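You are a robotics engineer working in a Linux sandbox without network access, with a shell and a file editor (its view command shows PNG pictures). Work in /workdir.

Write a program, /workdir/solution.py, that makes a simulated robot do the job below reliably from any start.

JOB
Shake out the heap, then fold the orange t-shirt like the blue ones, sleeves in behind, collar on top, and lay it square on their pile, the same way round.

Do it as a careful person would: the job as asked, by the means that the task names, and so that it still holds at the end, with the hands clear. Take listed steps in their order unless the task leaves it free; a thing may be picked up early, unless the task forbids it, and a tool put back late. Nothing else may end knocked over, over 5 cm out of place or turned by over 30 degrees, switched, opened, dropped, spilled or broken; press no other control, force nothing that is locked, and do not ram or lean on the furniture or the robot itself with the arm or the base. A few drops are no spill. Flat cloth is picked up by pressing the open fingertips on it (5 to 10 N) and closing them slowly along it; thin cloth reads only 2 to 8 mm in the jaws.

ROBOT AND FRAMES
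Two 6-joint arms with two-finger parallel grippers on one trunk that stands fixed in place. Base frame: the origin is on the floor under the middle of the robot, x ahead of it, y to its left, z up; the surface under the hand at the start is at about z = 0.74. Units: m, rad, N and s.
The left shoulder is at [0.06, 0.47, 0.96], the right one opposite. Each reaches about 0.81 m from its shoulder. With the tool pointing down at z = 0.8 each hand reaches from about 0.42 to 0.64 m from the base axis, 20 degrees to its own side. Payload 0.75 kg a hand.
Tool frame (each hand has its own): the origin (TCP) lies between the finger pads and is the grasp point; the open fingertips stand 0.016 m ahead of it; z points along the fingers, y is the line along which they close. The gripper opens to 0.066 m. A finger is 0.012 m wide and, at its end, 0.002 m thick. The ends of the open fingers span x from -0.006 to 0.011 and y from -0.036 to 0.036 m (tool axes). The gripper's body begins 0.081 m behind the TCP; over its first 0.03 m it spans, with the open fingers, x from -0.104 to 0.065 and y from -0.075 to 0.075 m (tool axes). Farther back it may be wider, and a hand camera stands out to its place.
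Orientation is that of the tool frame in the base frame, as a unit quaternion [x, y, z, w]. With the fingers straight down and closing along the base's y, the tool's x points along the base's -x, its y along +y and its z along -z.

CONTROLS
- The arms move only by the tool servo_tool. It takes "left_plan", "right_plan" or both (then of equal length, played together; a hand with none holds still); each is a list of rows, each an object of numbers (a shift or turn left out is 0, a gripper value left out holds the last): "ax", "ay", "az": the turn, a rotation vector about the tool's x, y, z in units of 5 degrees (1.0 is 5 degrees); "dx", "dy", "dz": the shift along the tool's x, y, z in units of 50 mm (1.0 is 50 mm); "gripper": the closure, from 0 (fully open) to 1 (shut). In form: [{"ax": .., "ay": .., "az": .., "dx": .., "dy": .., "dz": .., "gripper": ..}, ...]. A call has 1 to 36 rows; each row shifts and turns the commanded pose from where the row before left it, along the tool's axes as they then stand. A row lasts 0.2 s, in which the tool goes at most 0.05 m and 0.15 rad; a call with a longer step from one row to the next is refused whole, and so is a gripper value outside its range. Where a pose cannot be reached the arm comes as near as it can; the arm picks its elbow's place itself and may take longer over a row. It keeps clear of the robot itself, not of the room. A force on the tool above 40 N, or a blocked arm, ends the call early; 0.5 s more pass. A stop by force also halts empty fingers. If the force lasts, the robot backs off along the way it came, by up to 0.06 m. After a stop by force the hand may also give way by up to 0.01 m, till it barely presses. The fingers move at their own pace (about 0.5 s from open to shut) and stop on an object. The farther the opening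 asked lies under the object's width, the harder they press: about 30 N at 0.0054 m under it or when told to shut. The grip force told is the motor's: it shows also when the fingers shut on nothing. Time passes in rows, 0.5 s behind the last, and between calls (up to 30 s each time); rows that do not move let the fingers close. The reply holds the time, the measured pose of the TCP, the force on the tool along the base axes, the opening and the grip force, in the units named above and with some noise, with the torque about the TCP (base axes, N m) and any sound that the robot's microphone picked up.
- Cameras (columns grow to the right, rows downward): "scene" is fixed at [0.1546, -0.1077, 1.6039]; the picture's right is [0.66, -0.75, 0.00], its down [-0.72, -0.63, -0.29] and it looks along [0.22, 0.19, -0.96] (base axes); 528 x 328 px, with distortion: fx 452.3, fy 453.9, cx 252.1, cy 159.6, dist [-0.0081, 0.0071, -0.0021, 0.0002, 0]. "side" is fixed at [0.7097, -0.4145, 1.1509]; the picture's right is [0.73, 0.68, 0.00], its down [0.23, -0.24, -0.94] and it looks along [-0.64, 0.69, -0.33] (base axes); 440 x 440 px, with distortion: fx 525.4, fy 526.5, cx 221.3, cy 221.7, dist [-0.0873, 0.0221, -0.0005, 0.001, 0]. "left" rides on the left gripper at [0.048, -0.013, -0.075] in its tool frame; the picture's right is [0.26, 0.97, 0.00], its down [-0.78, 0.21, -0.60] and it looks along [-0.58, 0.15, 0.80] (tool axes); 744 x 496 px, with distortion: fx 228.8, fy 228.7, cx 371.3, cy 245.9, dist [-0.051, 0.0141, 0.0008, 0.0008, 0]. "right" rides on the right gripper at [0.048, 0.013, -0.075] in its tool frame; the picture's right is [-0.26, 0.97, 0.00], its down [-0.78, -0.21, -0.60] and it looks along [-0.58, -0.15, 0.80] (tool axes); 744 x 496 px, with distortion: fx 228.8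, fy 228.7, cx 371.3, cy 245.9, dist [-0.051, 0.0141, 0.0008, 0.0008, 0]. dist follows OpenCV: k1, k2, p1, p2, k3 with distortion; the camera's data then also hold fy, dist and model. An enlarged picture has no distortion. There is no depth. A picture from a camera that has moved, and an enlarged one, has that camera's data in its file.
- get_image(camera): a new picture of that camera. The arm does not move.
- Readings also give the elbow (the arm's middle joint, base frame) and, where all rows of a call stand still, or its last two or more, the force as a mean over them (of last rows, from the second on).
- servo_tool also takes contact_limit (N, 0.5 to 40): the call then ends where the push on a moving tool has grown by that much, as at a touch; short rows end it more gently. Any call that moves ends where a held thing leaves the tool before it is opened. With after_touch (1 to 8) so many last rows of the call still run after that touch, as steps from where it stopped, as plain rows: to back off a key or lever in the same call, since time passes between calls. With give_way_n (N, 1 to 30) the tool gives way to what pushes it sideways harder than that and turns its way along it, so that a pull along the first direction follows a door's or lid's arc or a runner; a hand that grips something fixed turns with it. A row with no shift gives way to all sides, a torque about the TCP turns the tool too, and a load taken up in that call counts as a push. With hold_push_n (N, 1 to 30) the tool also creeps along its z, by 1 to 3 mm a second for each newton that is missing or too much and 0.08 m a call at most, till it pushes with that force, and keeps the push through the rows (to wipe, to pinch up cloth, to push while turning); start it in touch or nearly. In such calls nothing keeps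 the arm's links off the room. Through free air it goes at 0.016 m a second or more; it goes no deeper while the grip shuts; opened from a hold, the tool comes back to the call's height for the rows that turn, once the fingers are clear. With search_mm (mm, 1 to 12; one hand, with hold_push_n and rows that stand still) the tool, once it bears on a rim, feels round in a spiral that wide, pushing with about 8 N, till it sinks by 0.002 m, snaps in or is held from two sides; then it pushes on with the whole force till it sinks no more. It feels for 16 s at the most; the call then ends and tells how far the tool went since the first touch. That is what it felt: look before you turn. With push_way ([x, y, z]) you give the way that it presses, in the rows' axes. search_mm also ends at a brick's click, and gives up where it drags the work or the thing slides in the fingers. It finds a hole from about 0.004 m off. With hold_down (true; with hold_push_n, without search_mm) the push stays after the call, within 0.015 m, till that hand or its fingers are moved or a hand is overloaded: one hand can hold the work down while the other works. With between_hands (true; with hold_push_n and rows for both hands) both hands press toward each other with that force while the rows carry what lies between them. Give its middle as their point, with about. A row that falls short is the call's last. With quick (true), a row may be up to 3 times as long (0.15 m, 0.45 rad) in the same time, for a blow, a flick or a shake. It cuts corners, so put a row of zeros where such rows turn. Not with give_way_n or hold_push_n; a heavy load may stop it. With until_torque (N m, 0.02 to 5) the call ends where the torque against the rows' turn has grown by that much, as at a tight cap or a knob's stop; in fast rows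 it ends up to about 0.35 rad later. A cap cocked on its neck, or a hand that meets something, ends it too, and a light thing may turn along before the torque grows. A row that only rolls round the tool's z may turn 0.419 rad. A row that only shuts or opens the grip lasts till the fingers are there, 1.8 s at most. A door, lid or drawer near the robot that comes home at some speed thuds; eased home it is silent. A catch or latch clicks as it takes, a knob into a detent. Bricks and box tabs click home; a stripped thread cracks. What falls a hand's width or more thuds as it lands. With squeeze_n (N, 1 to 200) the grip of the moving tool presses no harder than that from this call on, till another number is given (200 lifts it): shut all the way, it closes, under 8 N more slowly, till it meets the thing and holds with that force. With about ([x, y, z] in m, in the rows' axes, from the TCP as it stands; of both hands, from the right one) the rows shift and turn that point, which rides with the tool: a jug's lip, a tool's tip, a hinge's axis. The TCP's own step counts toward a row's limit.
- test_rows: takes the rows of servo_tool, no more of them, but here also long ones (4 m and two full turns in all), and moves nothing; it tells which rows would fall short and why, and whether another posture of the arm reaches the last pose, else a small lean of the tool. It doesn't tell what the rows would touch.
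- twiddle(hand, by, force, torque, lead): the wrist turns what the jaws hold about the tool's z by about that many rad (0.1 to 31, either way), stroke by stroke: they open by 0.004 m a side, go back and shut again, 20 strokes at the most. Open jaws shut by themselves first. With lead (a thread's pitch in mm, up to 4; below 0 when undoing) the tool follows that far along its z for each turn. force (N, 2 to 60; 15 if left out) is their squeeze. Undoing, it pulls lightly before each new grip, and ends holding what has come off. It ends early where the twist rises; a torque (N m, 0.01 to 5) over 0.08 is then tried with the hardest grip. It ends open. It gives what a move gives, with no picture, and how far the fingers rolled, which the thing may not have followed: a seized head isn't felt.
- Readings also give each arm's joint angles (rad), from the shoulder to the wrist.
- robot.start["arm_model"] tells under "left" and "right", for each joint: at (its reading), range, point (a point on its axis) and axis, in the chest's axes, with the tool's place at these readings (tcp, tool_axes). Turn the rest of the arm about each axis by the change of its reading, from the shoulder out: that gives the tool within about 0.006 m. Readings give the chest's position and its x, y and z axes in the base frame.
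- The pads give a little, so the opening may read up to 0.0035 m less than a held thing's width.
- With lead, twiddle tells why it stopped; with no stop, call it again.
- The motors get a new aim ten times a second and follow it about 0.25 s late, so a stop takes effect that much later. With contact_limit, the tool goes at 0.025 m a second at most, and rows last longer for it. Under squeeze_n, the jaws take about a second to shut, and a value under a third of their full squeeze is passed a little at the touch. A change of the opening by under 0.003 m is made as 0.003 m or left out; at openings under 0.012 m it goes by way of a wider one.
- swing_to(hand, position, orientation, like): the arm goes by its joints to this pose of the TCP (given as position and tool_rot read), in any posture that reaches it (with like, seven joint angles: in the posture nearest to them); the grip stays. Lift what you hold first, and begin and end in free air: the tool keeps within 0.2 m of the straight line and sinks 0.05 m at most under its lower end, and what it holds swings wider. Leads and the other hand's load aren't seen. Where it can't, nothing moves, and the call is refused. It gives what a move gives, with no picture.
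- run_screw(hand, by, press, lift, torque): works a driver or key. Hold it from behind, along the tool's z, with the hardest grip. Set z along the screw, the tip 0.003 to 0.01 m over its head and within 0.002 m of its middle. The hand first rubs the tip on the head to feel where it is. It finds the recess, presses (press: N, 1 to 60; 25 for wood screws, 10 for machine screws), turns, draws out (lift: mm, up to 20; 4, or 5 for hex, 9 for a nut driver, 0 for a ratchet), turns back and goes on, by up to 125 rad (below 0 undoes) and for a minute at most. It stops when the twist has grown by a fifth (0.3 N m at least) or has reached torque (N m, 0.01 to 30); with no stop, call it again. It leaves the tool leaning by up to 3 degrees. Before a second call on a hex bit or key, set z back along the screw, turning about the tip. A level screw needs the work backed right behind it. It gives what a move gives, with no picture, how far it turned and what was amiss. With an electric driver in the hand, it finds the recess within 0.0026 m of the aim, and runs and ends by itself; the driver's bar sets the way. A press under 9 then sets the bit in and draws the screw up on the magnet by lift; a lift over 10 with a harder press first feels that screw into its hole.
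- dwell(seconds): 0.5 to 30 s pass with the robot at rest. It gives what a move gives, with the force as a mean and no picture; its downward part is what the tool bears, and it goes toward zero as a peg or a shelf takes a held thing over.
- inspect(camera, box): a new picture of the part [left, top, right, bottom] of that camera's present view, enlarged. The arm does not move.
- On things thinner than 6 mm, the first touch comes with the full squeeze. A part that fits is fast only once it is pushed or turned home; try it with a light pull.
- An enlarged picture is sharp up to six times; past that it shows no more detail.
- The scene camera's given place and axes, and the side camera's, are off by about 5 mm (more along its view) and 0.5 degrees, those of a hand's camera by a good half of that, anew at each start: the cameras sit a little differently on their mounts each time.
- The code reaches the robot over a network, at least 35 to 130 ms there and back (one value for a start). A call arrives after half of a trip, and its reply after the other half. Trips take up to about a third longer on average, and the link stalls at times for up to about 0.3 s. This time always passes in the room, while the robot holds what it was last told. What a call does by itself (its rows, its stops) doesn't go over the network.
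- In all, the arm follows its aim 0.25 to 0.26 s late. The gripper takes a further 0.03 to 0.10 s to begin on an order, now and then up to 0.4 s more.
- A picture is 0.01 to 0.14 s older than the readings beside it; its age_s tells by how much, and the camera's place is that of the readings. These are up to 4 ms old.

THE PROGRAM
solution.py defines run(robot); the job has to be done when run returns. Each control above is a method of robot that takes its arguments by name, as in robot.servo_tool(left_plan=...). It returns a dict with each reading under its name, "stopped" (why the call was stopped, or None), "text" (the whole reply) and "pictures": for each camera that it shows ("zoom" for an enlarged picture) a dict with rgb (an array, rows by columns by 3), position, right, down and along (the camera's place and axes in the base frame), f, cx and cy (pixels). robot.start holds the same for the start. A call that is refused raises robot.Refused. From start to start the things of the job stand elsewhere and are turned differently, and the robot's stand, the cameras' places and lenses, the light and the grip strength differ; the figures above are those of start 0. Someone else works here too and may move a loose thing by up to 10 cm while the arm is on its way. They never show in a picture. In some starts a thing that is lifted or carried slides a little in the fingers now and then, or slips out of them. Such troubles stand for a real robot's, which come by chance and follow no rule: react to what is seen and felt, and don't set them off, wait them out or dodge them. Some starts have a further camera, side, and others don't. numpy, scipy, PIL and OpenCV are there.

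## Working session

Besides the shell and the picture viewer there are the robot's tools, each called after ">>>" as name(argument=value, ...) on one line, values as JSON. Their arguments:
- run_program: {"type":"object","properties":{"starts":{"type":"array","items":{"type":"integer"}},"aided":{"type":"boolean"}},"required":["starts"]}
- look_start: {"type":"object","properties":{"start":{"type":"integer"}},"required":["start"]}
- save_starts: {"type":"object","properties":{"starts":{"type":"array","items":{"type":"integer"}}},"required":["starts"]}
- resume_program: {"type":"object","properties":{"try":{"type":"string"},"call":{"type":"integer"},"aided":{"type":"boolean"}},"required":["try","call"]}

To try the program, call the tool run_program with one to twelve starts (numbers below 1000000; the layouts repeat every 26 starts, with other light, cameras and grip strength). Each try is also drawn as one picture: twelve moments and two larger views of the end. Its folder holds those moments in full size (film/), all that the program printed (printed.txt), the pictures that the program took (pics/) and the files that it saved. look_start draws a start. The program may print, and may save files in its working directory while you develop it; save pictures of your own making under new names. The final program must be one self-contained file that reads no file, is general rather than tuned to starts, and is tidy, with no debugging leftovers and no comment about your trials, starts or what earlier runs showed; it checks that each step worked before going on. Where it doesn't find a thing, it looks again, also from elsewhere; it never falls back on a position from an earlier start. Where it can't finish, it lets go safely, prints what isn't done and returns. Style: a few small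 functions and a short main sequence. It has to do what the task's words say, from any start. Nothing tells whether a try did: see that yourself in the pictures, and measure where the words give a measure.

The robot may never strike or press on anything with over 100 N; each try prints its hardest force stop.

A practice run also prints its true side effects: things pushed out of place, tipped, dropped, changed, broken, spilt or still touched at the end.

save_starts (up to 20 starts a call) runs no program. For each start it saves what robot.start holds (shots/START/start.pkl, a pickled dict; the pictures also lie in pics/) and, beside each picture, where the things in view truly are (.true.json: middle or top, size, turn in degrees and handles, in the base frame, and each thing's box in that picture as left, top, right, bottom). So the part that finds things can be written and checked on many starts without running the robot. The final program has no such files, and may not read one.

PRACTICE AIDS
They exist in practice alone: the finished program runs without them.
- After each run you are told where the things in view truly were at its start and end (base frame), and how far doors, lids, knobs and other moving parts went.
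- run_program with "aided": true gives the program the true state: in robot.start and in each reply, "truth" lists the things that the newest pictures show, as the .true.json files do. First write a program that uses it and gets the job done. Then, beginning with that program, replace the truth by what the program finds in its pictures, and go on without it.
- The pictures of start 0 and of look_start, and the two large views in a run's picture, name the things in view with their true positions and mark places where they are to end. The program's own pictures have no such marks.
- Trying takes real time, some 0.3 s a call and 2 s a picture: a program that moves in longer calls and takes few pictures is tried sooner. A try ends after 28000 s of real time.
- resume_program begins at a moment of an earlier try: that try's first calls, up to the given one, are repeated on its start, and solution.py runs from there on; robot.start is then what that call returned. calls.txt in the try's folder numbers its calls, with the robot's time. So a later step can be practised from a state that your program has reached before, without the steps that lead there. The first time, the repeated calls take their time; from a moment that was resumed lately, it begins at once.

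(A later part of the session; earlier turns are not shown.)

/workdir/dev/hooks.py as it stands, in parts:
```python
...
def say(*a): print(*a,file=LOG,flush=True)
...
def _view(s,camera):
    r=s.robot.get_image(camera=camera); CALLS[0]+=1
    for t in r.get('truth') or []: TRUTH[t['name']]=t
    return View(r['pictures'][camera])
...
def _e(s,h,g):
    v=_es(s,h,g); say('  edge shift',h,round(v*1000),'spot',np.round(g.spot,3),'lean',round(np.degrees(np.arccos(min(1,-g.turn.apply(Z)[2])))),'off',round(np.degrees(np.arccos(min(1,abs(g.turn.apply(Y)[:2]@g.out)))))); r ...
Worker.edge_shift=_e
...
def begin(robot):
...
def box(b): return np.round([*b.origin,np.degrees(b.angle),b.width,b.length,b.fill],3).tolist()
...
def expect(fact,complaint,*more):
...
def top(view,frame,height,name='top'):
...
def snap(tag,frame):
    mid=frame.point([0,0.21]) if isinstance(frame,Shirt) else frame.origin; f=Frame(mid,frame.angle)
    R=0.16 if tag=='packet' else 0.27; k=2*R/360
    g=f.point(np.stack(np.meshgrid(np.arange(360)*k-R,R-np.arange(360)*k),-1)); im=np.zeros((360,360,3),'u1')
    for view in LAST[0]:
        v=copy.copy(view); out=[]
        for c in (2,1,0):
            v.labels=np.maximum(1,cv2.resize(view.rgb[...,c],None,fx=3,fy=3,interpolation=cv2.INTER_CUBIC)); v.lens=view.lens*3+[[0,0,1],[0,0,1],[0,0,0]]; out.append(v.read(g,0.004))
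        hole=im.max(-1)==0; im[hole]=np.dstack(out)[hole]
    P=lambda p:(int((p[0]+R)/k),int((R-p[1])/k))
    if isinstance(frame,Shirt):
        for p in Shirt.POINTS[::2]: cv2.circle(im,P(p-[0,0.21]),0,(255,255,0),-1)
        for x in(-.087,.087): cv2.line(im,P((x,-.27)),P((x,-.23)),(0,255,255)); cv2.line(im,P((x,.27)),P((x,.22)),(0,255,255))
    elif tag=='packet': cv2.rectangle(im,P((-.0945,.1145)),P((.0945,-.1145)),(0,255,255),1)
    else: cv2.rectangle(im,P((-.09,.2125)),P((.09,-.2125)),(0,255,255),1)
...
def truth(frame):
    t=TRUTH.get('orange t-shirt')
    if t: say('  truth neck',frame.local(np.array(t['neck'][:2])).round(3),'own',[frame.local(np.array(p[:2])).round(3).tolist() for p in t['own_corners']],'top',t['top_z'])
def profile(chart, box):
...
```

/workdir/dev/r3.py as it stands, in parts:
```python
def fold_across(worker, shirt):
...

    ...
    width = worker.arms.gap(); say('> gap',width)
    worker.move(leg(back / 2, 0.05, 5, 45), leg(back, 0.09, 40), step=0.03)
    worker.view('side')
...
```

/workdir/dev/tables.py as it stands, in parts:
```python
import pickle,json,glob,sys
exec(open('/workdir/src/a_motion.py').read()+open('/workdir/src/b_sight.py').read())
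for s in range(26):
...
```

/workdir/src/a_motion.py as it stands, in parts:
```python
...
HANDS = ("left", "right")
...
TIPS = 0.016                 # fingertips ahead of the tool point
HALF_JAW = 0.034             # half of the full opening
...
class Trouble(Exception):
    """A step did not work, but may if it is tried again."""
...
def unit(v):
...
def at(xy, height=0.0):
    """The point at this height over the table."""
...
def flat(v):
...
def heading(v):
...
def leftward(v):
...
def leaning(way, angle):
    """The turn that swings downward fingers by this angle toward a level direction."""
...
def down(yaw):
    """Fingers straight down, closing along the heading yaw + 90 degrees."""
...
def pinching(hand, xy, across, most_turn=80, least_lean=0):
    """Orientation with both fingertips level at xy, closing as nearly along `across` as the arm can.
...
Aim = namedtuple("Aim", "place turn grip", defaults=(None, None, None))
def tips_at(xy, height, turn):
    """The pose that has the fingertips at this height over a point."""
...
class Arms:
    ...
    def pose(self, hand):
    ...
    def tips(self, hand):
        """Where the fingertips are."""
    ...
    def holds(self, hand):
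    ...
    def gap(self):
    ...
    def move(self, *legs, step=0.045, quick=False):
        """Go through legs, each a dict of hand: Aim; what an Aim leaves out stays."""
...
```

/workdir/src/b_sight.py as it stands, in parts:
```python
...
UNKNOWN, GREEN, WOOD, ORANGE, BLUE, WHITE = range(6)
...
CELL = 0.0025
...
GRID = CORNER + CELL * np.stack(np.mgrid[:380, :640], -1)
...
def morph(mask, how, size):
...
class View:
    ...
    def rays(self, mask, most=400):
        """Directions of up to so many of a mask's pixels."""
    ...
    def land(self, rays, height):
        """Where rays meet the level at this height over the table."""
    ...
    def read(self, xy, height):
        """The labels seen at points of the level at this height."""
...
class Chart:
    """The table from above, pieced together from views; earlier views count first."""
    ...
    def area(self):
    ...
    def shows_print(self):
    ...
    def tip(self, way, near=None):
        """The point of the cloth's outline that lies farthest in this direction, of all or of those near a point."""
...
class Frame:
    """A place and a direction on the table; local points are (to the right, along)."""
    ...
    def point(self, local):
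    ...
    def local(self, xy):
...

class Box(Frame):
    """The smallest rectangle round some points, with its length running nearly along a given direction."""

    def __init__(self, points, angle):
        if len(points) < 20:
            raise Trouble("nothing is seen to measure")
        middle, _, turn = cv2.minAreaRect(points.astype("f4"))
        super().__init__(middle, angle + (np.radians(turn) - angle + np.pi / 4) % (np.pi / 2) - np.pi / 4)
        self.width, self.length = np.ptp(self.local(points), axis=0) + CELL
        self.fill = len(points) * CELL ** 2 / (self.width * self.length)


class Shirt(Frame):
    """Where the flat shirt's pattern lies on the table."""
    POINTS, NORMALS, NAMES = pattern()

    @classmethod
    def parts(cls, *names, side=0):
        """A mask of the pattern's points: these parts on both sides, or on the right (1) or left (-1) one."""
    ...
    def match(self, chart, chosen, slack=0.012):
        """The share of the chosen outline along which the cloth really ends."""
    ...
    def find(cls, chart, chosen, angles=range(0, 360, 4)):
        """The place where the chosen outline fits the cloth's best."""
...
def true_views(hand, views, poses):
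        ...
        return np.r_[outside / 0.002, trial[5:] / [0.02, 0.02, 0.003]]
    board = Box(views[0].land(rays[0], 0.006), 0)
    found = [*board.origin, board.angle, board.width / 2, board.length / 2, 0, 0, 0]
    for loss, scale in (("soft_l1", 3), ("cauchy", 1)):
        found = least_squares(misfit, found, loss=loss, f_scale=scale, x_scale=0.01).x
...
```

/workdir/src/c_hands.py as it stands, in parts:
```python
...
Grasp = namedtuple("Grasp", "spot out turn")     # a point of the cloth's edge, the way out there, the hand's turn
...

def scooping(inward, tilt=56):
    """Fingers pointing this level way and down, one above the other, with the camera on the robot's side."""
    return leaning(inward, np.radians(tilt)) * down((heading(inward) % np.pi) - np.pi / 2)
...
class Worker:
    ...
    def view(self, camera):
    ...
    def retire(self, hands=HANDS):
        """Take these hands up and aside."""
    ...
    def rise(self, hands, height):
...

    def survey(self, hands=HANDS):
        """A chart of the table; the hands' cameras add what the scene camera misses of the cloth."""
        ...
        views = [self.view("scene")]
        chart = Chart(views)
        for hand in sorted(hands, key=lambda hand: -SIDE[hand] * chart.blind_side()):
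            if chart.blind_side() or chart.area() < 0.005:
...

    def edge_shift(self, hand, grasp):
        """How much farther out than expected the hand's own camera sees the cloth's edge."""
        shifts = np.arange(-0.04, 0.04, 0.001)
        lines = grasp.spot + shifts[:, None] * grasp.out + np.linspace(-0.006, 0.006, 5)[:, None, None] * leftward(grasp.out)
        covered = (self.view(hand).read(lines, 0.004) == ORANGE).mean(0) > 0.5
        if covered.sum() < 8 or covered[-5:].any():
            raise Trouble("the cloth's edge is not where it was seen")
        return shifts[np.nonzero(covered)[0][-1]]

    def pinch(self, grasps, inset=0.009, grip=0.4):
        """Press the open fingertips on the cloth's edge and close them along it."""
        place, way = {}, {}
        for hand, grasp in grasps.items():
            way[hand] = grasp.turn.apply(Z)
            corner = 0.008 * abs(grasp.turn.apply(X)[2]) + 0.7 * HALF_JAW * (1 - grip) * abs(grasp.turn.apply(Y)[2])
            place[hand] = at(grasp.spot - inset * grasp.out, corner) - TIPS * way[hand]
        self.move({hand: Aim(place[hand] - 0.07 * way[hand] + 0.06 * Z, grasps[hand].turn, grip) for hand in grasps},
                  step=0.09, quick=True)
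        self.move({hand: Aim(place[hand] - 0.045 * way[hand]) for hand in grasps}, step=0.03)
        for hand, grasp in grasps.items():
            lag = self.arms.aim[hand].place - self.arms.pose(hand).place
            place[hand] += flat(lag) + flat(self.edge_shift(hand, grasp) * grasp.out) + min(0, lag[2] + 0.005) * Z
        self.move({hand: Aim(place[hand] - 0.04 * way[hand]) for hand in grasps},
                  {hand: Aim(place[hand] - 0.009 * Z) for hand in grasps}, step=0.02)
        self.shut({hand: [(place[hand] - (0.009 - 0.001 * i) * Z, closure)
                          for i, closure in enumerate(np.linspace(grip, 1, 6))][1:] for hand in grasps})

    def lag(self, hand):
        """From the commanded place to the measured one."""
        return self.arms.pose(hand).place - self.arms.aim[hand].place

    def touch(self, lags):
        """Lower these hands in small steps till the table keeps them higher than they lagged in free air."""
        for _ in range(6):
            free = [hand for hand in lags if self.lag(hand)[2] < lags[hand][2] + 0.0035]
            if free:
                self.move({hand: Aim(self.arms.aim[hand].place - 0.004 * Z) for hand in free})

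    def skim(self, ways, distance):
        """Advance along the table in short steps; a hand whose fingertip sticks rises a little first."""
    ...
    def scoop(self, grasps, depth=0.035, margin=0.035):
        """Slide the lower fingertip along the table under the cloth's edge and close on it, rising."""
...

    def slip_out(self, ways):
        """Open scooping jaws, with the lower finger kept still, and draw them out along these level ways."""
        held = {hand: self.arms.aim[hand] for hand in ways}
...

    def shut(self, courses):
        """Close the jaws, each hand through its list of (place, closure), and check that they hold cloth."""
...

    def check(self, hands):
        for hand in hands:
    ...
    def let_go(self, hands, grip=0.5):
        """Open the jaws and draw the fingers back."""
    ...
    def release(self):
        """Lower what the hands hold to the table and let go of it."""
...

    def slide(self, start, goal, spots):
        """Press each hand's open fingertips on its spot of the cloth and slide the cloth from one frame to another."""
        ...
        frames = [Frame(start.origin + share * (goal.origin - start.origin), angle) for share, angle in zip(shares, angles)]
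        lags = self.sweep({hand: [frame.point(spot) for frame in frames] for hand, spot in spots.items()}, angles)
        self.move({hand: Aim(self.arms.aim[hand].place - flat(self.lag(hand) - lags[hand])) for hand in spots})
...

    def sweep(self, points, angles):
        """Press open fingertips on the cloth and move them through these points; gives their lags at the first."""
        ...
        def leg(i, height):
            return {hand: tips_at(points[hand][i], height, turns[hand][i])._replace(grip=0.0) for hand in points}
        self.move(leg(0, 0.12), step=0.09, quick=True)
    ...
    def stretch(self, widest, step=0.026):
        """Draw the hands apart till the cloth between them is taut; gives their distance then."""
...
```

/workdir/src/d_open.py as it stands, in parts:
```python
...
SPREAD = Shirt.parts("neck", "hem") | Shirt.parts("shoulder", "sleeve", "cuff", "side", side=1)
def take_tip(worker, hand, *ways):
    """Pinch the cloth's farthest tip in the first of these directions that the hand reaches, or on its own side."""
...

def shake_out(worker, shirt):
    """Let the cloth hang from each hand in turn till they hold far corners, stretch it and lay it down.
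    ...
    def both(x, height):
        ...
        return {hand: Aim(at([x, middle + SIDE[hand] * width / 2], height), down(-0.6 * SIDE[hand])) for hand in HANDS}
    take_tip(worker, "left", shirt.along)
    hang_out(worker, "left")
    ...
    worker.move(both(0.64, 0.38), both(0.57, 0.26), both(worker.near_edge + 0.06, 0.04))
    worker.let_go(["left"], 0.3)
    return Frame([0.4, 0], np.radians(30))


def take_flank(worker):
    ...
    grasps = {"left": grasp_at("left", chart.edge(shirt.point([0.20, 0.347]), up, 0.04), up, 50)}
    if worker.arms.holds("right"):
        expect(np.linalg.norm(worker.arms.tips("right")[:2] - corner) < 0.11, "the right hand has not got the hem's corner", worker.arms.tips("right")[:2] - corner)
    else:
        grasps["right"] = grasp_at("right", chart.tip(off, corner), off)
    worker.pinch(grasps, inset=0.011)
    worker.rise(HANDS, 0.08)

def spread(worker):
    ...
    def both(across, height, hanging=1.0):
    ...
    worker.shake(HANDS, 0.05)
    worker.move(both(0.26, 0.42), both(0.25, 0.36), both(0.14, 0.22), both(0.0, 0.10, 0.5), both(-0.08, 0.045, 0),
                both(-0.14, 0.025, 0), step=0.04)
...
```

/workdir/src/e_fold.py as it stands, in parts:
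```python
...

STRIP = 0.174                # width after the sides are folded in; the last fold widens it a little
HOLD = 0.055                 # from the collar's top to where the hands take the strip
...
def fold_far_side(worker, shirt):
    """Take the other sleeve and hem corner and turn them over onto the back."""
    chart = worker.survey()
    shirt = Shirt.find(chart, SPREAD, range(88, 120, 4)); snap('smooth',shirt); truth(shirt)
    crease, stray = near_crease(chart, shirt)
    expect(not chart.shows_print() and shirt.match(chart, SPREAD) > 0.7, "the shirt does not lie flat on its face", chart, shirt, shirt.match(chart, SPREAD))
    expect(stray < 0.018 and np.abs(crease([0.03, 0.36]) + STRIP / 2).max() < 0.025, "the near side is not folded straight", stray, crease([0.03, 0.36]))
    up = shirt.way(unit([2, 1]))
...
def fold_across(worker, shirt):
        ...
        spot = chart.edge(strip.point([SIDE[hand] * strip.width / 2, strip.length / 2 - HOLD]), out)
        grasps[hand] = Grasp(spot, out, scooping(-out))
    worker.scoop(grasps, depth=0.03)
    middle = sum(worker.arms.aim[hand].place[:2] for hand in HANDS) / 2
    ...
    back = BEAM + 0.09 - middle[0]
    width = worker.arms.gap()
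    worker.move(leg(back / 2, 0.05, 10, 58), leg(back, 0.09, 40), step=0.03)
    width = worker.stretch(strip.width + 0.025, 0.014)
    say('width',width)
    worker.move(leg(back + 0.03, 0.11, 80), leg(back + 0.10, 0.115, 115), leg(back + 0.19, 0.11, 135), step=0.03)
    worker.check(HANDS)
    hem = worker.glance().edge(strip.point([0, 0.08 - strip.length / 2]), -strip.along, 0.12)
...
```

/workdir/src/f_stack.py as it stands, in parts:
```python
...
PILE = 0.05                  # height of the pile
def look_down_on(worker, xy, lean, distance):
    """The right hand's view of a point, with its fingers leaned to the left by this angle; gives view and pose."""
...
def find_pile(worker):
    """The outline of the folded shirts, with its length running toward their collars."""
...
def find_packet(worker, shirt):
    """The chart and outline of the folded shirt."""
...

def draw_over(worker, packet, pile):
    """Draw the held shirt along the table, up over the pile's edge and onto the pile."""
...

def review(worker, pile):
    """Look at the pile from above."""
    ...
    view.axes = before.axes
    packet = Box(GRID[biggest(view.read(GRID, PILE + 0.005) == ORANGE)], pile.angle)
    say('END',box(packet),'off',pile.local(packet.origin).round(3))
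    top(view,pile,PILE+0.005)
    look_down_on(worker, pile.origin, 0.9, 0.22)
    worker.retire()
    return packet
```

View /workdir/t.png

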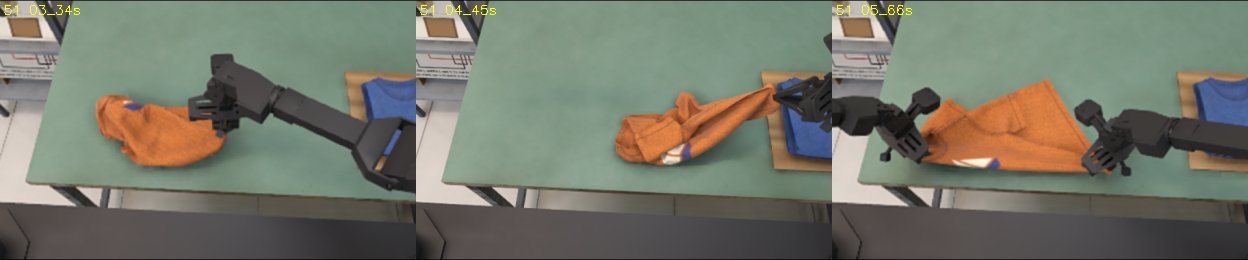

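```bash
cd /workdir; grep -h "hem's corner" runs/052_*/log.txt runs/049_*/log.txt | grep -v TROUB | sed 's/.*corner//' | tr '\n' ' '; cp -r src old/v052; python3 - <<'E'
import re
p='src/c_hands.py'; s=open(p).read()
a=s.index('    def edge_shift'); b=s.index('    def slip_out')
s=s[:a]+'''    def edge_shift(self, hand, grasp):
        """From the expected point of the cloth's edge to where the hand's own camera sees it."""
        out, aside = np.mgrid[-45:46, -30:31] / 1000
        shifts = out[..., None] * grasp.out + aside[..., None] * leftward(grasp.out)
        covered = morph(self.view(hand).read(grasp.spot + shifts, 0.004) == ORANGE, cv2.MORPH_OPEN, 7)
        best = np.unravel_index(np.argmax(np.where(covered, out - 0.7 * np.abs(aside), -1)), out.shape)
        if not covered[best] or out[best] > 0.04:
            raise Trouble("the cloth's edge is not where it was seen")
        return shifts[best]

    def pinch(self, grasps, inset=0.011, grip=0.4):
        """Press the open fingertips on the cloth's edge and close them along it."""
        place, way = {}, {}
        for hand, grasp in grasps.items():
            way[hand] = grasp.turn.apply(Z)
            slant = np.abs(grasp.turn.apply([X, Y])[:, 2]) @ [0.008, 1.4 * HALF_JAW * (1 - grip)]
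            place[hand] = at(grasp.spot - inset * grasp.out, slant) - TIPS * way[hand]
        self.move({hand: Aim(place[hand] - 0.07 * way[hand] + 0.06 * Z, grasps[hand].turn, grip) for hand in grasps},
                  step=0.09, quick=True)
        self.move({hand: Aim(place[hand] - 0.045 * way[hand]) for hand in grasps}, step=0.03)
        for hand, grasp in grasps.items():
            lag = self.lag(hand)
            place[hand] += flat(self.edge_shift(hand, grasp)) - flat(lag) - max(0, lag[2] - 0.005) * Z
        self.move({hand: Aim(place[hand] - 0.04 * way[hand]) for hand in grasps},
                  {hand: Aim(place[hand] - 0.009 * Z) for hand in grasps}, step=0.02)
        for hand in grasps:
            place[hand] += max(0, self.lag(hand)[2] - 0.014) * Z
        try:
            self.move(*[{hand: Aim(place[hand] - (0.009 - 0.001 * i) * Z, None, grip + (1 - grip) * i / 5) for hand in grasps}
                        for i in range(1, 6)])
        except Trouble:
            self.move({hand: Aim(grip=1.0) for hand in grasps})
        self.check(grasps)

    def lag(self, hand):
        """From the commanded place to the measured one."""
        return self.arms.pose(hand).place - self.arms.aim[hand].place

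'''+s[b:]
a=s.index('    def shut('); b=s.index('    def check(')
s=s[:a]+s[b:]
s=s.replace('''def scooping(inward, tilt=56):
    """Fingers pointing this level way and down, one above the other, with the camera on the robot's side."""''','''def from_aside(inward, tilt):
    """Fingers tilted from straight down toward a level way, one above the other, with the camera on the robot's side."""''').replace('Open scooping jaws','Open tilted jaws')
open(p,'w').write(s)

p='src/e_fold.py'; s=open(p).read()
s=s.replace('scooping(-out))','from_aside(-out, 10))').replace('scooping(','from_aside(').replace('worker.scoop(grasps, depth=0.03)','worker.pinch(grasps, inset=0.015, grip=0.25)')
s=s.replace('leg(back / 2, 0.05, 10, 58)','leg(back / 2, 0.05, 5, 45)')
s=s.replace('''    width = worker.stretch(strip.width + 0.025, 0.014)
    say('width',width)
''','''    say('gap',width)
    width += 0.025
    worker.move(leg(back, 0.09, 40))
''')
s=s.replace('STRIP = 0.174 ','STRIP = 0.162 ').replace(', inset=0.011)',')')
s=s.replace('''    expect(not chart.shows_print() and shirt.match(chart, SPREAD) > 0.7, "the shirt does not lie flat on its face", chart, shirt, shirt.match(chart, SPREAD))
''','''    fits = [shirt.match(chart, Shirt.parts(*names, side=1)) for names in (["hem"], ["side"], ["shoulder", "sleeve", "cuff"])]
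    expect(not chart.shows_print() and min(fits) > 0.5, "the shirt does not lie flat on its face", chart, shirt, shirt.match(chart, SPREAD), fits)
''')
open(p,'w').write(s)

p='src/d_open.py'; s=open(p).read()
s=s.replace(', inset=0.011)',')')
s=s.replace('worker.move(both(0.26, 0.42), both(0.25, 0.36), both(0.14, 0.22)','far = min(0.26, 0.745 - bed.origin[0])\n    worker.move(both(far, 0.41), both(far - 0.01, 0.36), both(far - 0.12, 0.22)')
s=s.replace('''def shake_out(worker, shirt):''','''def take_top(worker):
    """Get a sleeve into the left hand if one can be made out, or else whatever lies farthest to the left."""
    chart = worker.survey()
    flanks = [(side, Shirt.parts("neck", "shoulder") | Shirt.parts("sleeve", "cuff", "side", side=side)) for side in (1, -1)]
    found = [(Shirt.find(chart, chosen), side, chosen) for side, chosen in flanks]
    shirt, side, chosen = max(found, key=lambda fit: fit[0].match(chart, fit[2]))
    say('top',side,round(np.degrees(shirt.angle)),shirt.match(chart, chosen))
    if chart.area() < 0.06 or shirt.match(chart, chosen) < 0.5:
        return take_tip(worker, "left")
    ways = [unit(shirt.way([across, 1])) for across in (2 * side, -2 * side, 0)]
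    if all(pinching("left", chart.tip(way), way)[1] >= 0.8 for way in ways):
        take_tip(worker, "right", *ways)
        worker.rise(["right"], 0.1)
        worker.move(*[{"right": Aim(at([worker.near_edge + 0.13, y], height), down(0.8))} for y, height in ((-0.1, 0.5), (0.07, 0.05))])
        worker.let_go(["right"])
        worker.retire()
        ways = []
    take_tip(worker, "left", *ways)


def shake_out(worker, _):''').replace('take_tip(worker, "left", shirt.along)','take_top(worker)').replace('''    worker.let_go(["left"], 0.3)
    return Frame([0.4, 0], np.radians(30))
''','''    worker.let_go(["left"], 0.3)
''')
s=s.replace('''    if worker.arms.holds("right"):
        expect(np.linalg.norm(worker.arms.tips("right")[:2] - corner) < 0.11, "the right hand has not got the hem's corner", worker.arms.tips("right")[:2] - corner)
    else:
''','''    if worker.arms.holds("right"):
        say('corner', shirt.local(worker.arms.tips("right")[:2]).round(3))
        if np.linalg.norm(worker.arms.tips("right")[:2] - corner) > 0.075:
            raise Trouble("the right hand has not got the hem's corner")
    else:
''')
open(p,'w').write(s)

p='src/f_stack.py'; s=open(p).read()
s=s.replace('''    chart = worker.survey()
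    packet = Box(GRID[chart.cloth], shirt.angle)''','''    chart = worker.survey(height=0.012)
    packet = Box(GRID[chart.cloth], shirt.angle)''')
a=s.index('def draw_over'); b=s.index('def review')
s=s[:a]+'''def bring_near(worker, packet, pile):
    """Slide the folded shirt to beyond the pile's far left corner; gives the grasp of its rear right corner."""
    corner = pile.point([-0.14, 0.15])
    goal = Frame(corner, pile.angle + np.radians(12))
    goal.origin = goal.point([-packet.width / 2, packet.length / 2])
    worker.slide(packet, goal, {"right": [0.02, -0.04]})
    out = goal.way(unit([1, -1]))
    chart = Chart([look_down_on(worker, corner + [0.03, 0.05], 0.3, 0.28)[0]], 0.012); snap('moved',goal)
    return Grasp(chart.tip(out, corner), out, leaning(-out, np.radians(12)) * down(heading(out) + np.pi / 2))


def draw_over(worker, packet, pile, grasp):
    """Draw the shirt by its corner, along its diagonal, up over the pile's corner and onto the pile."""
    end = pile.point([packet.width / 2 - 0.016, 0.028 - packet.length / 2])
    way = pile.way(unit([packet.width, -packet.length]))
    turn = leaning(-way, np.radians(20)) * down(heading(way) + np.pi / 2)

    def leg(before, height):
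        return {"right": tips_at(end - before * way, height, turn)}
    first = (end - worker.arms.tips("right")[:2]) @ way
    say('first',first,'aside',(end - worker.arms.tips("right")[:2]) @ leftward(way))
    worker.rise(["right"], 0.04)
    worker.move(leg(first - 0.03, 0.085), leg(0.25, 0.085), leg(0.15, 0.08), leg(0.04, 0.072), step=0.025)
    end -= worker.lag("right")[:2]
    worker.move(leg(0, 0.066), step=0.02)
    worker.check(["right"])
    worker.move({"right": Aim(grip=0.5)})
    worker.move(leg(-0.02, 0.08), leg(-0.03, 0.15), step=0.025)


def stack(worker, shirt):
    """Take the folded shirt by a corner and draw it onto the pile."""
    packet = find_packet(worker, shirt)[1]
    pile = find_pile(worker)
    say('PILE',box(pile))
    grasp = bring_near(worker, packet, pile)
    worker.pinch({"right": grasp}, inset=0.018, grip=0.25)
    draw_over(worker, packet, pile, grasp)
    return pile


'''+s[b:]
s=s.replace("view.read(GRID, PILE + 0.005) == ORANGE","view.read(GRID, PILE + 0.012) == ORANGE").replace("top(view,pile,PILE+0.005)","top(view,pile,PILE+0.012)")
open(p,'w').write(s)

p='src/c_hands.py'; s=open(p).read()
s=s.replace('def survey(self, hands=HANDS):','def survey(self, hands=HANDS, height=0.004):').replace('''                chart = Chart(views)
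        return chart''','''                chart = Chart(views)
        return Chart(views, height)''')
open(p,'w').write(s)
p='dev/hooks.py'; s=open(p).read()
s=s.replace("say('  edge shift',h,round(v*1000),","say('  edge shift',h,round(v@g.out*1000),round(v@leftward(g.out)*1000),").replace("R=0.16 if tag=='packet'","R=0.16 if tag in('packet','moved')").replace("elif tag=='packet'","elif tag in('packet','moved')").replace("v.read(g,0.004))","v.read(g,0.012 if R<0.2 else 0.004))")
open(p,'w').write(s)
E
cat > dev/p1.py <<'E'
STEPS = (shake_out, lay_flat, smooth_out, fold_far_side, turn_strip, fold_across, stack, review)
def steps(w,index,shirt,limit):
    misses=0
    while index<len(STEPS) and w.arms.readings['time']<limit+25*index:
        say('STEP',STEPS[index].__name__,CALLS[0],'t=%.0f'%w.arms.readings['time'])
        try:
            shirt=STEPS[index](w,shirt); index+=1; misses=0
        except Trouble as e:
            say('TROUBLE',e); misses+=1
            if index==7: return
            try: w.release()
            except Trouble as e2: say('TROUBLE2',e2)
            if isinstance(e,Untidy) or misses==3: index=0; misses=0
E
cat > dev/r4.py <<'E'
def run(robot):
    w=begin(robot); w.near_edge=0.245
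    steps(w,5,Frame([0.4,0],np.pi),130)
E
./mk dev/p1.py dev/r4.py; sed -n '/^def take_tip/,/^def hang/p' src/d_open.py | head -12
```

```text
 [-0.011  0.035]  [-0.009  0.053]  [0.014 0.044]  [-0.028  0.05 ]  [0.014 0.029]  [0.041 0.054]  [-0.007  0.042]  [0.028 0.089]  [0.    0.041]  [-0.261 -0.073]  [0.036 0.04 ]  [-0.02   0.057]  [-0.003  0.034]  [0.    0.038]  [-0.003  0.02 ]  [-0.038  0.074]  [0.029 0.046]  [0.001 0.036]  [0.014 0.067]  [-0.014  0.019]  [-0.014  0.029]  [-0.067  0.035]  [-0.001  0.038]  [-0.007  0.018] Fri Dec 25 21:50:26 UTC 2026
def take_tip(worker, hand, *ways):
    """Pinch the cloth's farthest tip in the first of these directions that the hand reaches, or on its own side."""
    for attempt in range(3):
        worker.retire([hand])
        chart = worker.glance()
        tips = [(chart.tip(way), way) for way in (*ways, np.array([0.0, SIDE[hand]]))]
        spot, way = next((tip for tip in tips if pinching(hand, *tip)[1] < 0.8), tips[-1])
        grasp = grasp_at(hand, spot, way)
        try:
            return worker.pinch({hand: grasp}, inset=0.014)
        except Trouble:
            worker.let_go([hand])
```

>>> resume_program(try="052_start45", call=89, aided=true)

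```text
start 45: the program ran to its end; ended at 133 s after 2 calls; force stops 0; side effects: none; picture: runs/056_start45/film.png
truly, at the start (base frame, m): orange t-shirt middle [0.381, -0.089, 0.774], its own corners (two of the hem, then the upper outer ends) [[0.313, -0.076, 0.742], [0.368, -0.087, 0.741], [0.39, -0.187, 0.741], [0.339, 0.003, 0.745]], the middle of its top edge [0.47, -0.113, 0.742], 21% lying open; folded blue t-shirt middle [0.463, -0.508, 0.779], turned -89.0 degrees
truly, at the end (base frame, m): orange t-shirt middle [0.456, -0.057, 0.748], its own corners (two of the hem, then the upper outer ends) [[0.667, 0.014, 0.748], [0.656, -0.127, 0.765], [0.34, -0.025, 0.745], [0.396, -0.085, 0.764]], the middle of its top edge [0.267, -0.051, 0.742], 52% lying open; folded blue t-shirt middle [0.463, -0.508, 0.779], turned -89.0 degrees; folded blue t-shirt middle [0.473, -0.504, 0.758], turned -91.0 degrees; pile board middle [0.468, -0.503, 0.744], turned -90.0 degrees
```

```bash
cd /workdir; D=$(ls -d runs/* | tail -1); grep -E "pinch|END|TROUBLE|!!|^gap|^first|neatly|shift|PILE" $D/log.txt | cut -c1-190; python3 dev/sheet.py 4 330 $(ls $D/snap*.png) $(ls $D/top*.png) $(ls $D/pics/*.png | tail -1)
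```

```text
  NO: the sides are not folded in neatly [  0.468  -0.058 177.51    0.203   0.424   0.89 ]
TROUBLE the sides are not folded in neatlyls: cannot access 'runs/056_start45/top*.png': No such file or directory
```

View /workdir/t.png

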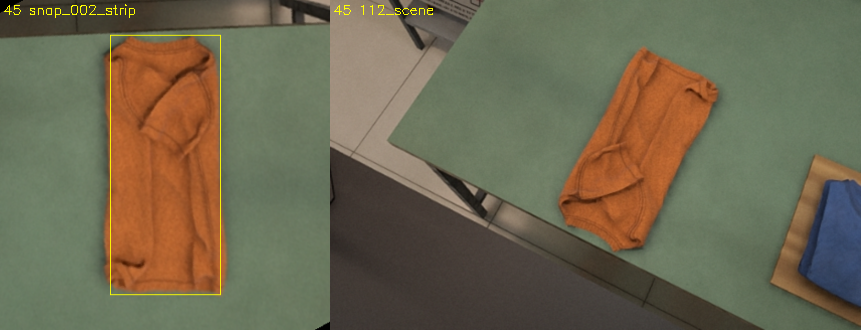

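```bash
cd /workdir; echo "STRIP=0.175" >> dev/r4.py; ./mk dev/p1.py dev/r4.py; cat > eg <<'E'
#!/bin/bash
cd /workdir; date; D=$(ls -d runs/* | tail -1); grep -E "${1:-pinch|END|TROUBLE|!!|^gap|^first|neatly|shift|PILE}" $D/log.txt | cut -c1-190; python3 dev/sheet.py 4 330 $(ls $D/snap*.png) $(ls $D/top*.png) $(ls $D/pics/*.png | tail -1)
E
chmod +x eg
```

```text
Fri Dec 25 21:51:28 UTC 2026
```

>>> resume_program(try="052_start45", call=89, aided=true)

```text
start 45: the program ran to its end; ended at 197 s after 55 calls; force stops 0; side effects: none; picture: runs/057_start45/film.png
truly, at the start (base frame, m): orange t-shirt middle [0.381, -0.089, 0.774], its own corners (two of the hem, then the upper outer ends) [[0.313, -0.076, 0.742], [0.368, -0.087, 0.741], [0.39, -0.187, 0.741], [0.339, 0.003, 0.745]], the middle of its top edge [0.47, -0.113, 0.742], 21% lying open; folded blue t-shirt middle [0.463, -0.508, 0.779], turned -89.0 degrees
truly, at the end (base frame, m): orange t-shirt middle [0.427, -0.497, 0.801], its own corners (two of the hem, then the upper outer ends) [[0.495, -0.4, 0.778], [0.509, -0.536, 0.805], [0.448, -0.587, 0.798], [0.383, -0.451, 0.797]], the middle of its top edge [0.545, -0.49, 0.793], 30% lying open; folded blue t-shirt middle [0.462, -0.51, 0.779], turned -87.0 degrees; folded blue t-shirt middle [0.473, -0.504, 0.758], turned -91.0 degrees; pile board middle [0.468, -0.503, 0.744], turned -90.0 degrees
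```

```bash
cd /workdir; ./eg
```

```text
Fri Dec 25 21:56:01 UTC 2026
  ok: the sides are not folded in neatly [  0.468  -0.058 177.51    0.203   0.424   0.89 ]
3 [pinch<fold_across] t=135.1 l:[0.311, 0.038, 0.889] e=[-4, 5, -1] o=49.4 F=[-4.9, 7.4, 0.5] r:[0.31, -0.153, 0.901] e=[4, -3, 10] o=49.9 F=[0.1, -0.2, 2.9] 
4 [pinch<fold_across] t=136.2 l:[0.315, 0.032, 0.811] e=[1, 3, 4] o=49.4 F=[-0.1, -1.4, 3.4] r:[0.313, -0.147, 0.816] e=[6, -1, 10] o=49.9 F=[0.7, 1.1, 3.2] 
  edge shift left 1 0 spot [0.315 0.034] lean 10 off 10
  edge shift right -11 0 spot [ 0.307 -0.15 ] lean 10 off 10
7 [pinch<fold_across] t=138.0 l:[0.314, 0.029, 0.761] e=[1, 9, 8] o=50.7 F=[-8.1, 16.1, 16.7] r:[0.306, -0.132, 0.762] e=[4, -6, 14] o=51.2 F=[-8.4, -12.9, 21.2] 
8 [pinch<fold_across] t=140.1 l:[0.315, 0.022, 0.76] e=[2, 2, 3] o=4.7 F=[0.6, 1.2, 3.6] r:[0.308, -0.124, 0.762] e=[6, 1, 9] o=5.7 F=[-3.1, -3.6, 5.3] 
gap 0.14641629007729978
  ok: the shirt is not folded neatly [ 0.568 -0.025  4.635  0.213  0.229  0.884]
PILE [0.448, -0.509, 4.014, 0.184, 0.22, 0.907]
39 [pinch<stack] t=178.2 r:[0.604, -0.333, 0.896] e=[1, 4, 5] o=49.9 F=[8.4, 1.5, 1.6] 
40 [pinch<stack] t=179.4 r:[0.612, -0.331, 0.82] e=[6, 2, 13] o=49.9 F=[0.7, 0.5, 2.6] 
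  edge shift right 7 -4 spot [ 0.602 -0.338] lean 12 off 12
42 [pinch<stack] t=181.0 r:[0.601, -0.331, 0.762] e=[5, -1, 16] o=50.4 F=[-17.1, -4.6, 12.3] 
43 [pinch<stack] t=182.6 r:[0.604, -0.326, 0.763] e=[7, 5, 10] o=4.4 F=[4.7, 0.7, 1.7] 
first 0.3680375878855572 aside 0.018981501415149545
END [0.424, -0.504, 9.866, 0.212, 0.222, 0.885] off [-0.006 -0.024]
```

View /workdir/t.png

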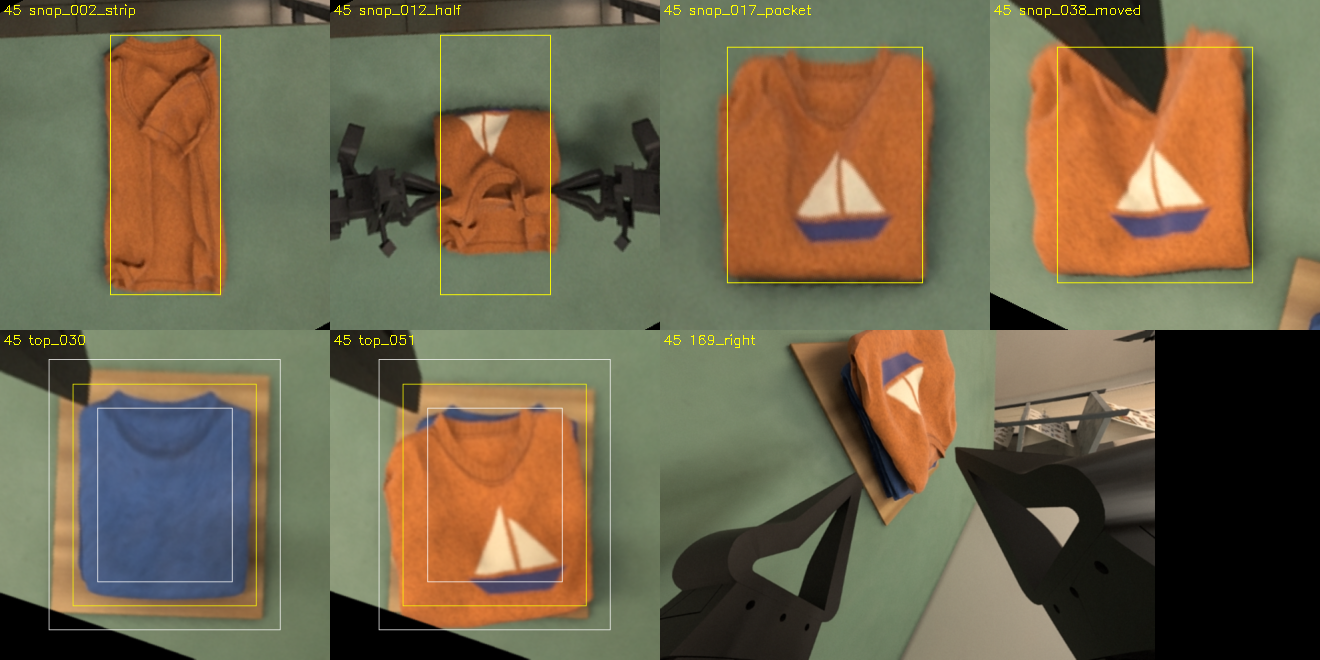

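```bash
cd /workdir; python3 - <<'E'
p='src/b_sight.py'; s=open(p).read()
a=s.index('class Box'); b=s.index('class Shirt')
s=s[:a]+'''class Box(Frame):
    """The rectangle round some cells of the grid, square to their midline, which runs nearly along a given direction."""

    def __init__(self, points, angle):
        if len(points) < 200:
            raise Trouble("nothing is seen to measure")
        middle, _, turn = cv2.minAreaRect(points.astype("f4"))
        rough = Frame(middle, angle + (np.radians(turn) - angle + np.pi / 4) % (np.pi / 2) - np.pi / 4)
        across, along = rough.local(points).T
        waist = np.abs(along) < 0.33 * np.ptp(along)
        super().__init__(middle, rough.angle - np.polyfit(along[waist], across[waist], 1)[0])
        local = self.local(points)
        self.origin = self.point((local.min(0) + local.max(0)) / 2)
        self.width, self.length = np.ptp(local, axis=0) + CELL
        self.fill = len(points) * CELL ** 2 / (self.width * self.length)


'''+s[b:]
s=s.replace('''    board = Box(views[0].land(rays[0], 0.006), 0)
    found = [*board.origin, board.angle, board.width / 2, board.length / 2, 0, 0, 0]
''','''    middle, size, turn = cv2.minAreaRect(views[0].land(rays[0], 0.006).astype("f4"))
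    found = [*middle, np.radians(turn), size[1] / 2, size[0] / 2, 0, 0, 0]
''')
open(p,'w').write(s)
p='src/f_stack.py'; s=open(p).read()
s=s.replace('''    corner = pile.point([-0.14, 0.15])
    goal = Frame(corner, pile.angle + np.radians(12))
    goal.origin = goal.point([-packet.width / 2, packet.length / 2])
    worker.slide(packet, goal, {"right": [0.02, -0.04]})''','''    corner = pile.point([-0.15, 0.135])
    goal = Frame(corner + pile.way([-packet.width, packet.length]) / 2, pile.angle)
    worker.slide(packet, goal, {"right": [0.03, -0.045]})''')
s=s.replace("0.028 - packet.length / 2]","0.048 - packet.length / 2]").replace("packet.width / 2 - 0.016","packet.width / 2 - 0.012")
s=s.replace("way = pile.way(unit([packet.width, -packet.length]))","way = pile.way(unit([1, -1]))")
s=s.replace("    return packet\n","    truth(pile)\n    return packet\n") if s.endswith("    return packet\n") else s
open(p,'w').write(s)
p='src/e_fold.py'; s=open(p).read()
s=s.replace('''    width = worker.arms.gap()
    worker.move(leg(back / 2, 0.05, 5, 45), leg(back, 0.09, 40), step=0.03)
    say('gap',width)
    width += 0.025
    worker.move(leg(back, 0.09, 40))
    worker.move(leg(back + 0.03, 0.11, 80), leg''','''    width = worker.arms.gap() + 0.048
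    say('gap',width)
    worker.move(leg(back / 2, 0.06, 5, 45), leg(back, 0.09, 40), leg(back + 0.03, 0.11, 80), leg''')
open(p,'w').write(s)
p='dev/hooks.py'; s=open(p).read()
s=s.replace("""'top',t['top_z'])""","""'top',t['top_z'],'RECT',*[rect(TRUTH[k]) for k in ('orange t-shirt','folded blue t-shirt') if k in TRUTH])""")
s=s.replace("for t in r.get('truth') or []: TRUTH[t['name']]=t","for t in sorted(r.get('truth') or [],key=lambda t:(t.get('centre') or [0,0,0])[2]): TRUTH[t['name']]=t")
s+='''
def rect(t):
    if 'corners' not in t: return {k:v for k,v in t.items() if k not in('box','name')}
    return np.round(t['corners'],3)[:,:2].tolist()
'''
open(p,'w').write(s)
E
./mk dev/p1.py dev/r4.py; python3 - <<'E'
import json,glob
for s in (3,):
    for f in glob.glob(f'/workdir/shots/{s}/pics/*scene.true.json'):
        print(open(f).read().replace('\n','').replace(' ','')[:1500])
E
```

```text
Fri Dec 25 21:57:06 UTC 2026
{"time_s":0.0,"things":[{"name":"oranget-shirt","centre":[0.34,0.111,0.774],"corners":[[0.234,0.139,0.753],[0.321,0.003,0.749],[0.44,0.079,0.742],[0.272,0.219,0.745]],"top_z":0.86,"own_corners":[[0.271,0.116,0.742],[0.327,0.111,0.741],[0.36,0.015,0.741],[0.287,0.197,0.745]],"lies_open":0.21,"neck":[0.431,0.098,0.742],"box":[205,106,296,217]},{"name":"foldedbluet-shirt","centre":[0.413,-0.408,0.779],"size":[0.189,0.229,0.021],"yaw":-89.0,"tilt":0,"foot_top_z":[0.769,0.79],"box":[423,27,474,52]},{"name":"foldedbluet-shirt","centre":[0.423,-0.404,0.758],"size":[0.189,0.229,0.021],"yaw":-91.0,"tilt":0,"foot_top_z":[0.746,0.77],"box":[412,45,431,56]},{"name":"pileboard","centre":[0.418,-0.403,0.744],"size":[0.24,0.28,0.008],"yaw":-90.0,"tilt":0,"foot_top_z":[0.74,0.748],"box":[343,-14,503,81]}]}
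```

>>> resume_program(try="052_start45", call=89, aided=true)

```text
start 45: the program ran to its end; ended at 196 s after 54 calls; force stops 1, the hardest at 40 N; side effects: none; picture: runs/058_start45/film.png
truly, at the start (base frame, m): orange t-shirt middle [0.381, -0.089, 0.774], its own corners (two of the hem, then the upper outer ends) [[0.313, -0.076, 0.742], [0.368, -0.087, 0.741], [0.39, -0.187, 0.741], [0.339, 0.003, 0.745]], the middle of its top edge [0.47, -0.113, 0.742], 21% lying open; folded blue t-shirt middle [0.463, -0.508, 0.779], turned -89.0 degrees
truly, at the end (base frame, m): orange t-shirt middle [0.43, -0.49, 0.8], its own corners (two of the hem, then the upper outer ends) [[0.486, -0.399, 0.772], [0.515, -0.504, 0.801], [0.478, -0.568, 0.79], [0.38, -0.446, 0.804]], the middle of its top edge [0.548, -0.466, 0.791], 31% lying open; folded blue t-shirt middle [0.462, -0.509, 0.779], turned -89.0 degrees; folded blue t-shirt middle [0.473, -0.504, 0.758], turned -91.0 degrees; pile board middle [0.468, -0.503, 0.744], turned -90.0 degrees
```

```bash
cd /workdir; ./eg 'END|TROUBLE|!!|^gap|^first|neatly|PILE|BOARD' ; grep -o 'RECT.*' $(ls -d runs/* | tail -1)/log.txt
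```

```text
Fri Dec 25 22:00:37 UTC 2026
  ok: the sides are not folded in neatly [  0.468  -0.06  178.443   0.203   0.427   0.885]
8 [pinch<fold_across] t=138.8 l:[0.314, 0.028, 0.759] e=[2, 8, 1] o=29.9 F=[2.3, -2.7, -1.5] r:[0.307, -0.134, 0.761] e=[5, -8, 8] o=34.3 F=[0.4, -0.1, 2.6] !! stopped in row 2 (right hand):
gap 0.20568839526103372
  ok: the shirt is not folded neatly [ 0.542 -0.06  -6.823  0.224  0.233  0.853]
BOARD [ 0.453 -0.503] 1.5
PILE [0.448, -0.508, 2.835, 0.185, 0.218, 0.911]
first 0.3581085865475666 aside 0.020785511816493633
END [0.425, -0.494, 16.72, 0.218, 0.222, 0.872] off [-0.016 -0.022]
RECT [[0.284, 0.029], [0.286, -0.15], [0.659, -0.148], [0.681, 0.025]] {'centre': [0.463, -0.508, 0.779], 'size': [0.189, 0.229, 0.021], 'yaw': -89.0, 'tilt': 0, 'foot_top_z': [0.769, 0.79]}
RECT [[0.427, -0.142], [0.628, -0.163], [0.642, 0.022], [0.451, 0.051]] {'centre': [0.463, -0.508, 0.779], 'size': [0.189, 0.229, 0.021], 'yaw': -89.0, 'tilt': 0, 'foot_top_z': [0.769, 0.79]}
RECT [[0.316, -0.426], [0.377, -0.613], [0.558, -0.561], [0.483, -0.376]] {'centre': [0.462, -0.509, 0.779], 'size': [0.189, 0.229, 0.021], 'yaw': -89.0, 'tilt': 0, 'foot_top_z': [0.769, 0.79]}
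```

View /workdir/t.png

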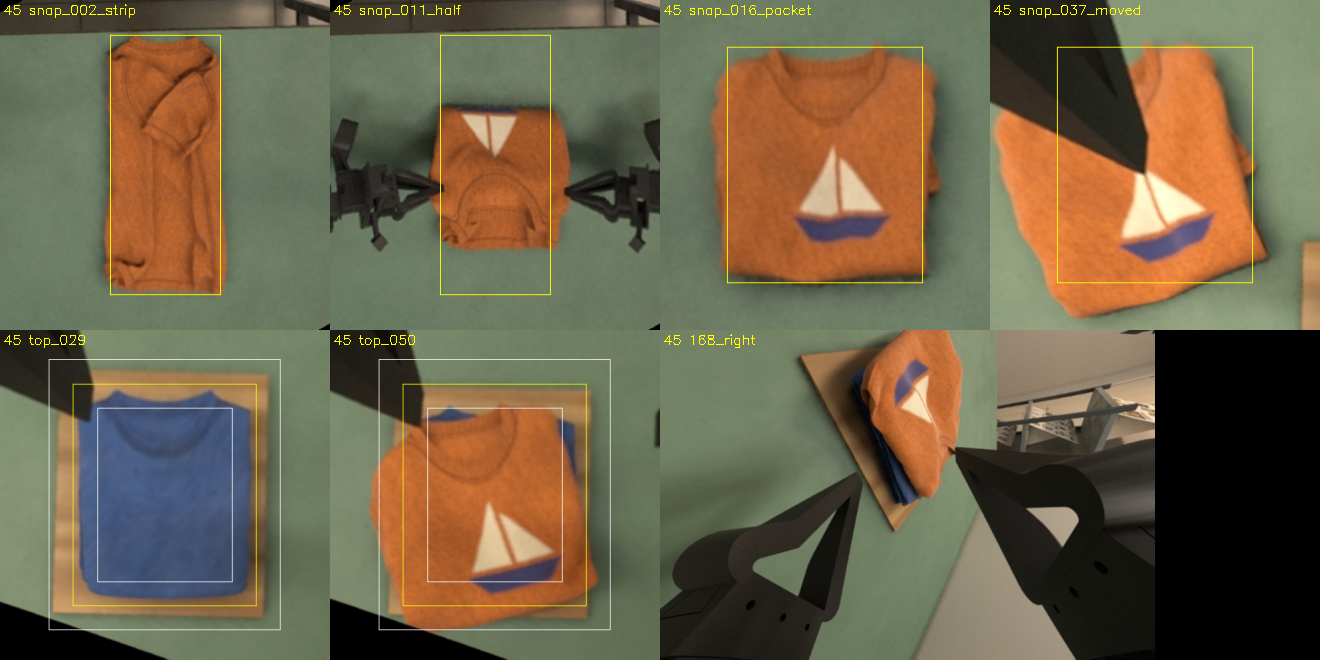

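```bash
cd /workdir; python3 - <<'E'
p='src/c_hands.py'; s=open(p).read()
s=s.replace("def slide(self, start, goal, spots):","def slide(self, start, goal, spots, level=0.0):").replace("for hand, spot in spots.items()}, angles)","for hand, spot in spots.items()}, angles, level)")
s=s.replace("def sweep(self, points, angles):","def sweep(self, points, angles, level=0.0):").replace("tips_at(points[hand][i], height, turns","tips_at(points[hand][i], level + height, turns")
open(p,'w').write(s)
E
cat > dev/r5.py <<'E'
def run(robot):
    w=begin(robot); w.near_edge=0.245
    pile=stack(w,fold_across(w,Frame([0.4,0],np.pi)))
    for k in range(2):
        packet=review(w,pile)
        w.slide(packet,pile,{'right':[0,0]},PILE+0.006)
    review(w,pile)
STRIP=0.175
E
./mk dev/r5.py
```

```text
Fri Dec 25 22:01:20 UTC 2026
```

>>> resume_program(try="052_start45", call=89, aided=true)

```text
start 45: the program ran to its end; ended at 224 s after 77 calls; force stops 0; side effects: none; picture: runs/059_start45/film.png
truly, at the start (base frame, m): orange t-shirt middle [0.381, -0.089, 0.774], its own corners (two of the hem, then the upper outer ends) [[0.313, -0.076, 0.742], [0.368, -0.087, 0.741], [0.39, -0.187, 0.741], [0.339, 0.003, 0.745]], the middle of its top edge [0.47, -0.113, 0.742], 21% lying open; folded blue t-shirt middle [0.463, -0.508, 0.779], turned -89.0 degrees
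truly, at the end (base frame, m): orange t-shirt middle [0.445, -0.498, 0.8], its own corners (two of the hem, then the upper outer ends) [[0.502, -0.405, 0.774], [0.525, -0.531, 0.808], [0.479, -0.586, 0.793], [0.398, -0.443, 0.804]], the middle of its top edge [0.564, -0.487, 0.792], 31% lying open; pile board middle [0.471, -0.506, 0.744], turned -90.0 degrees
```

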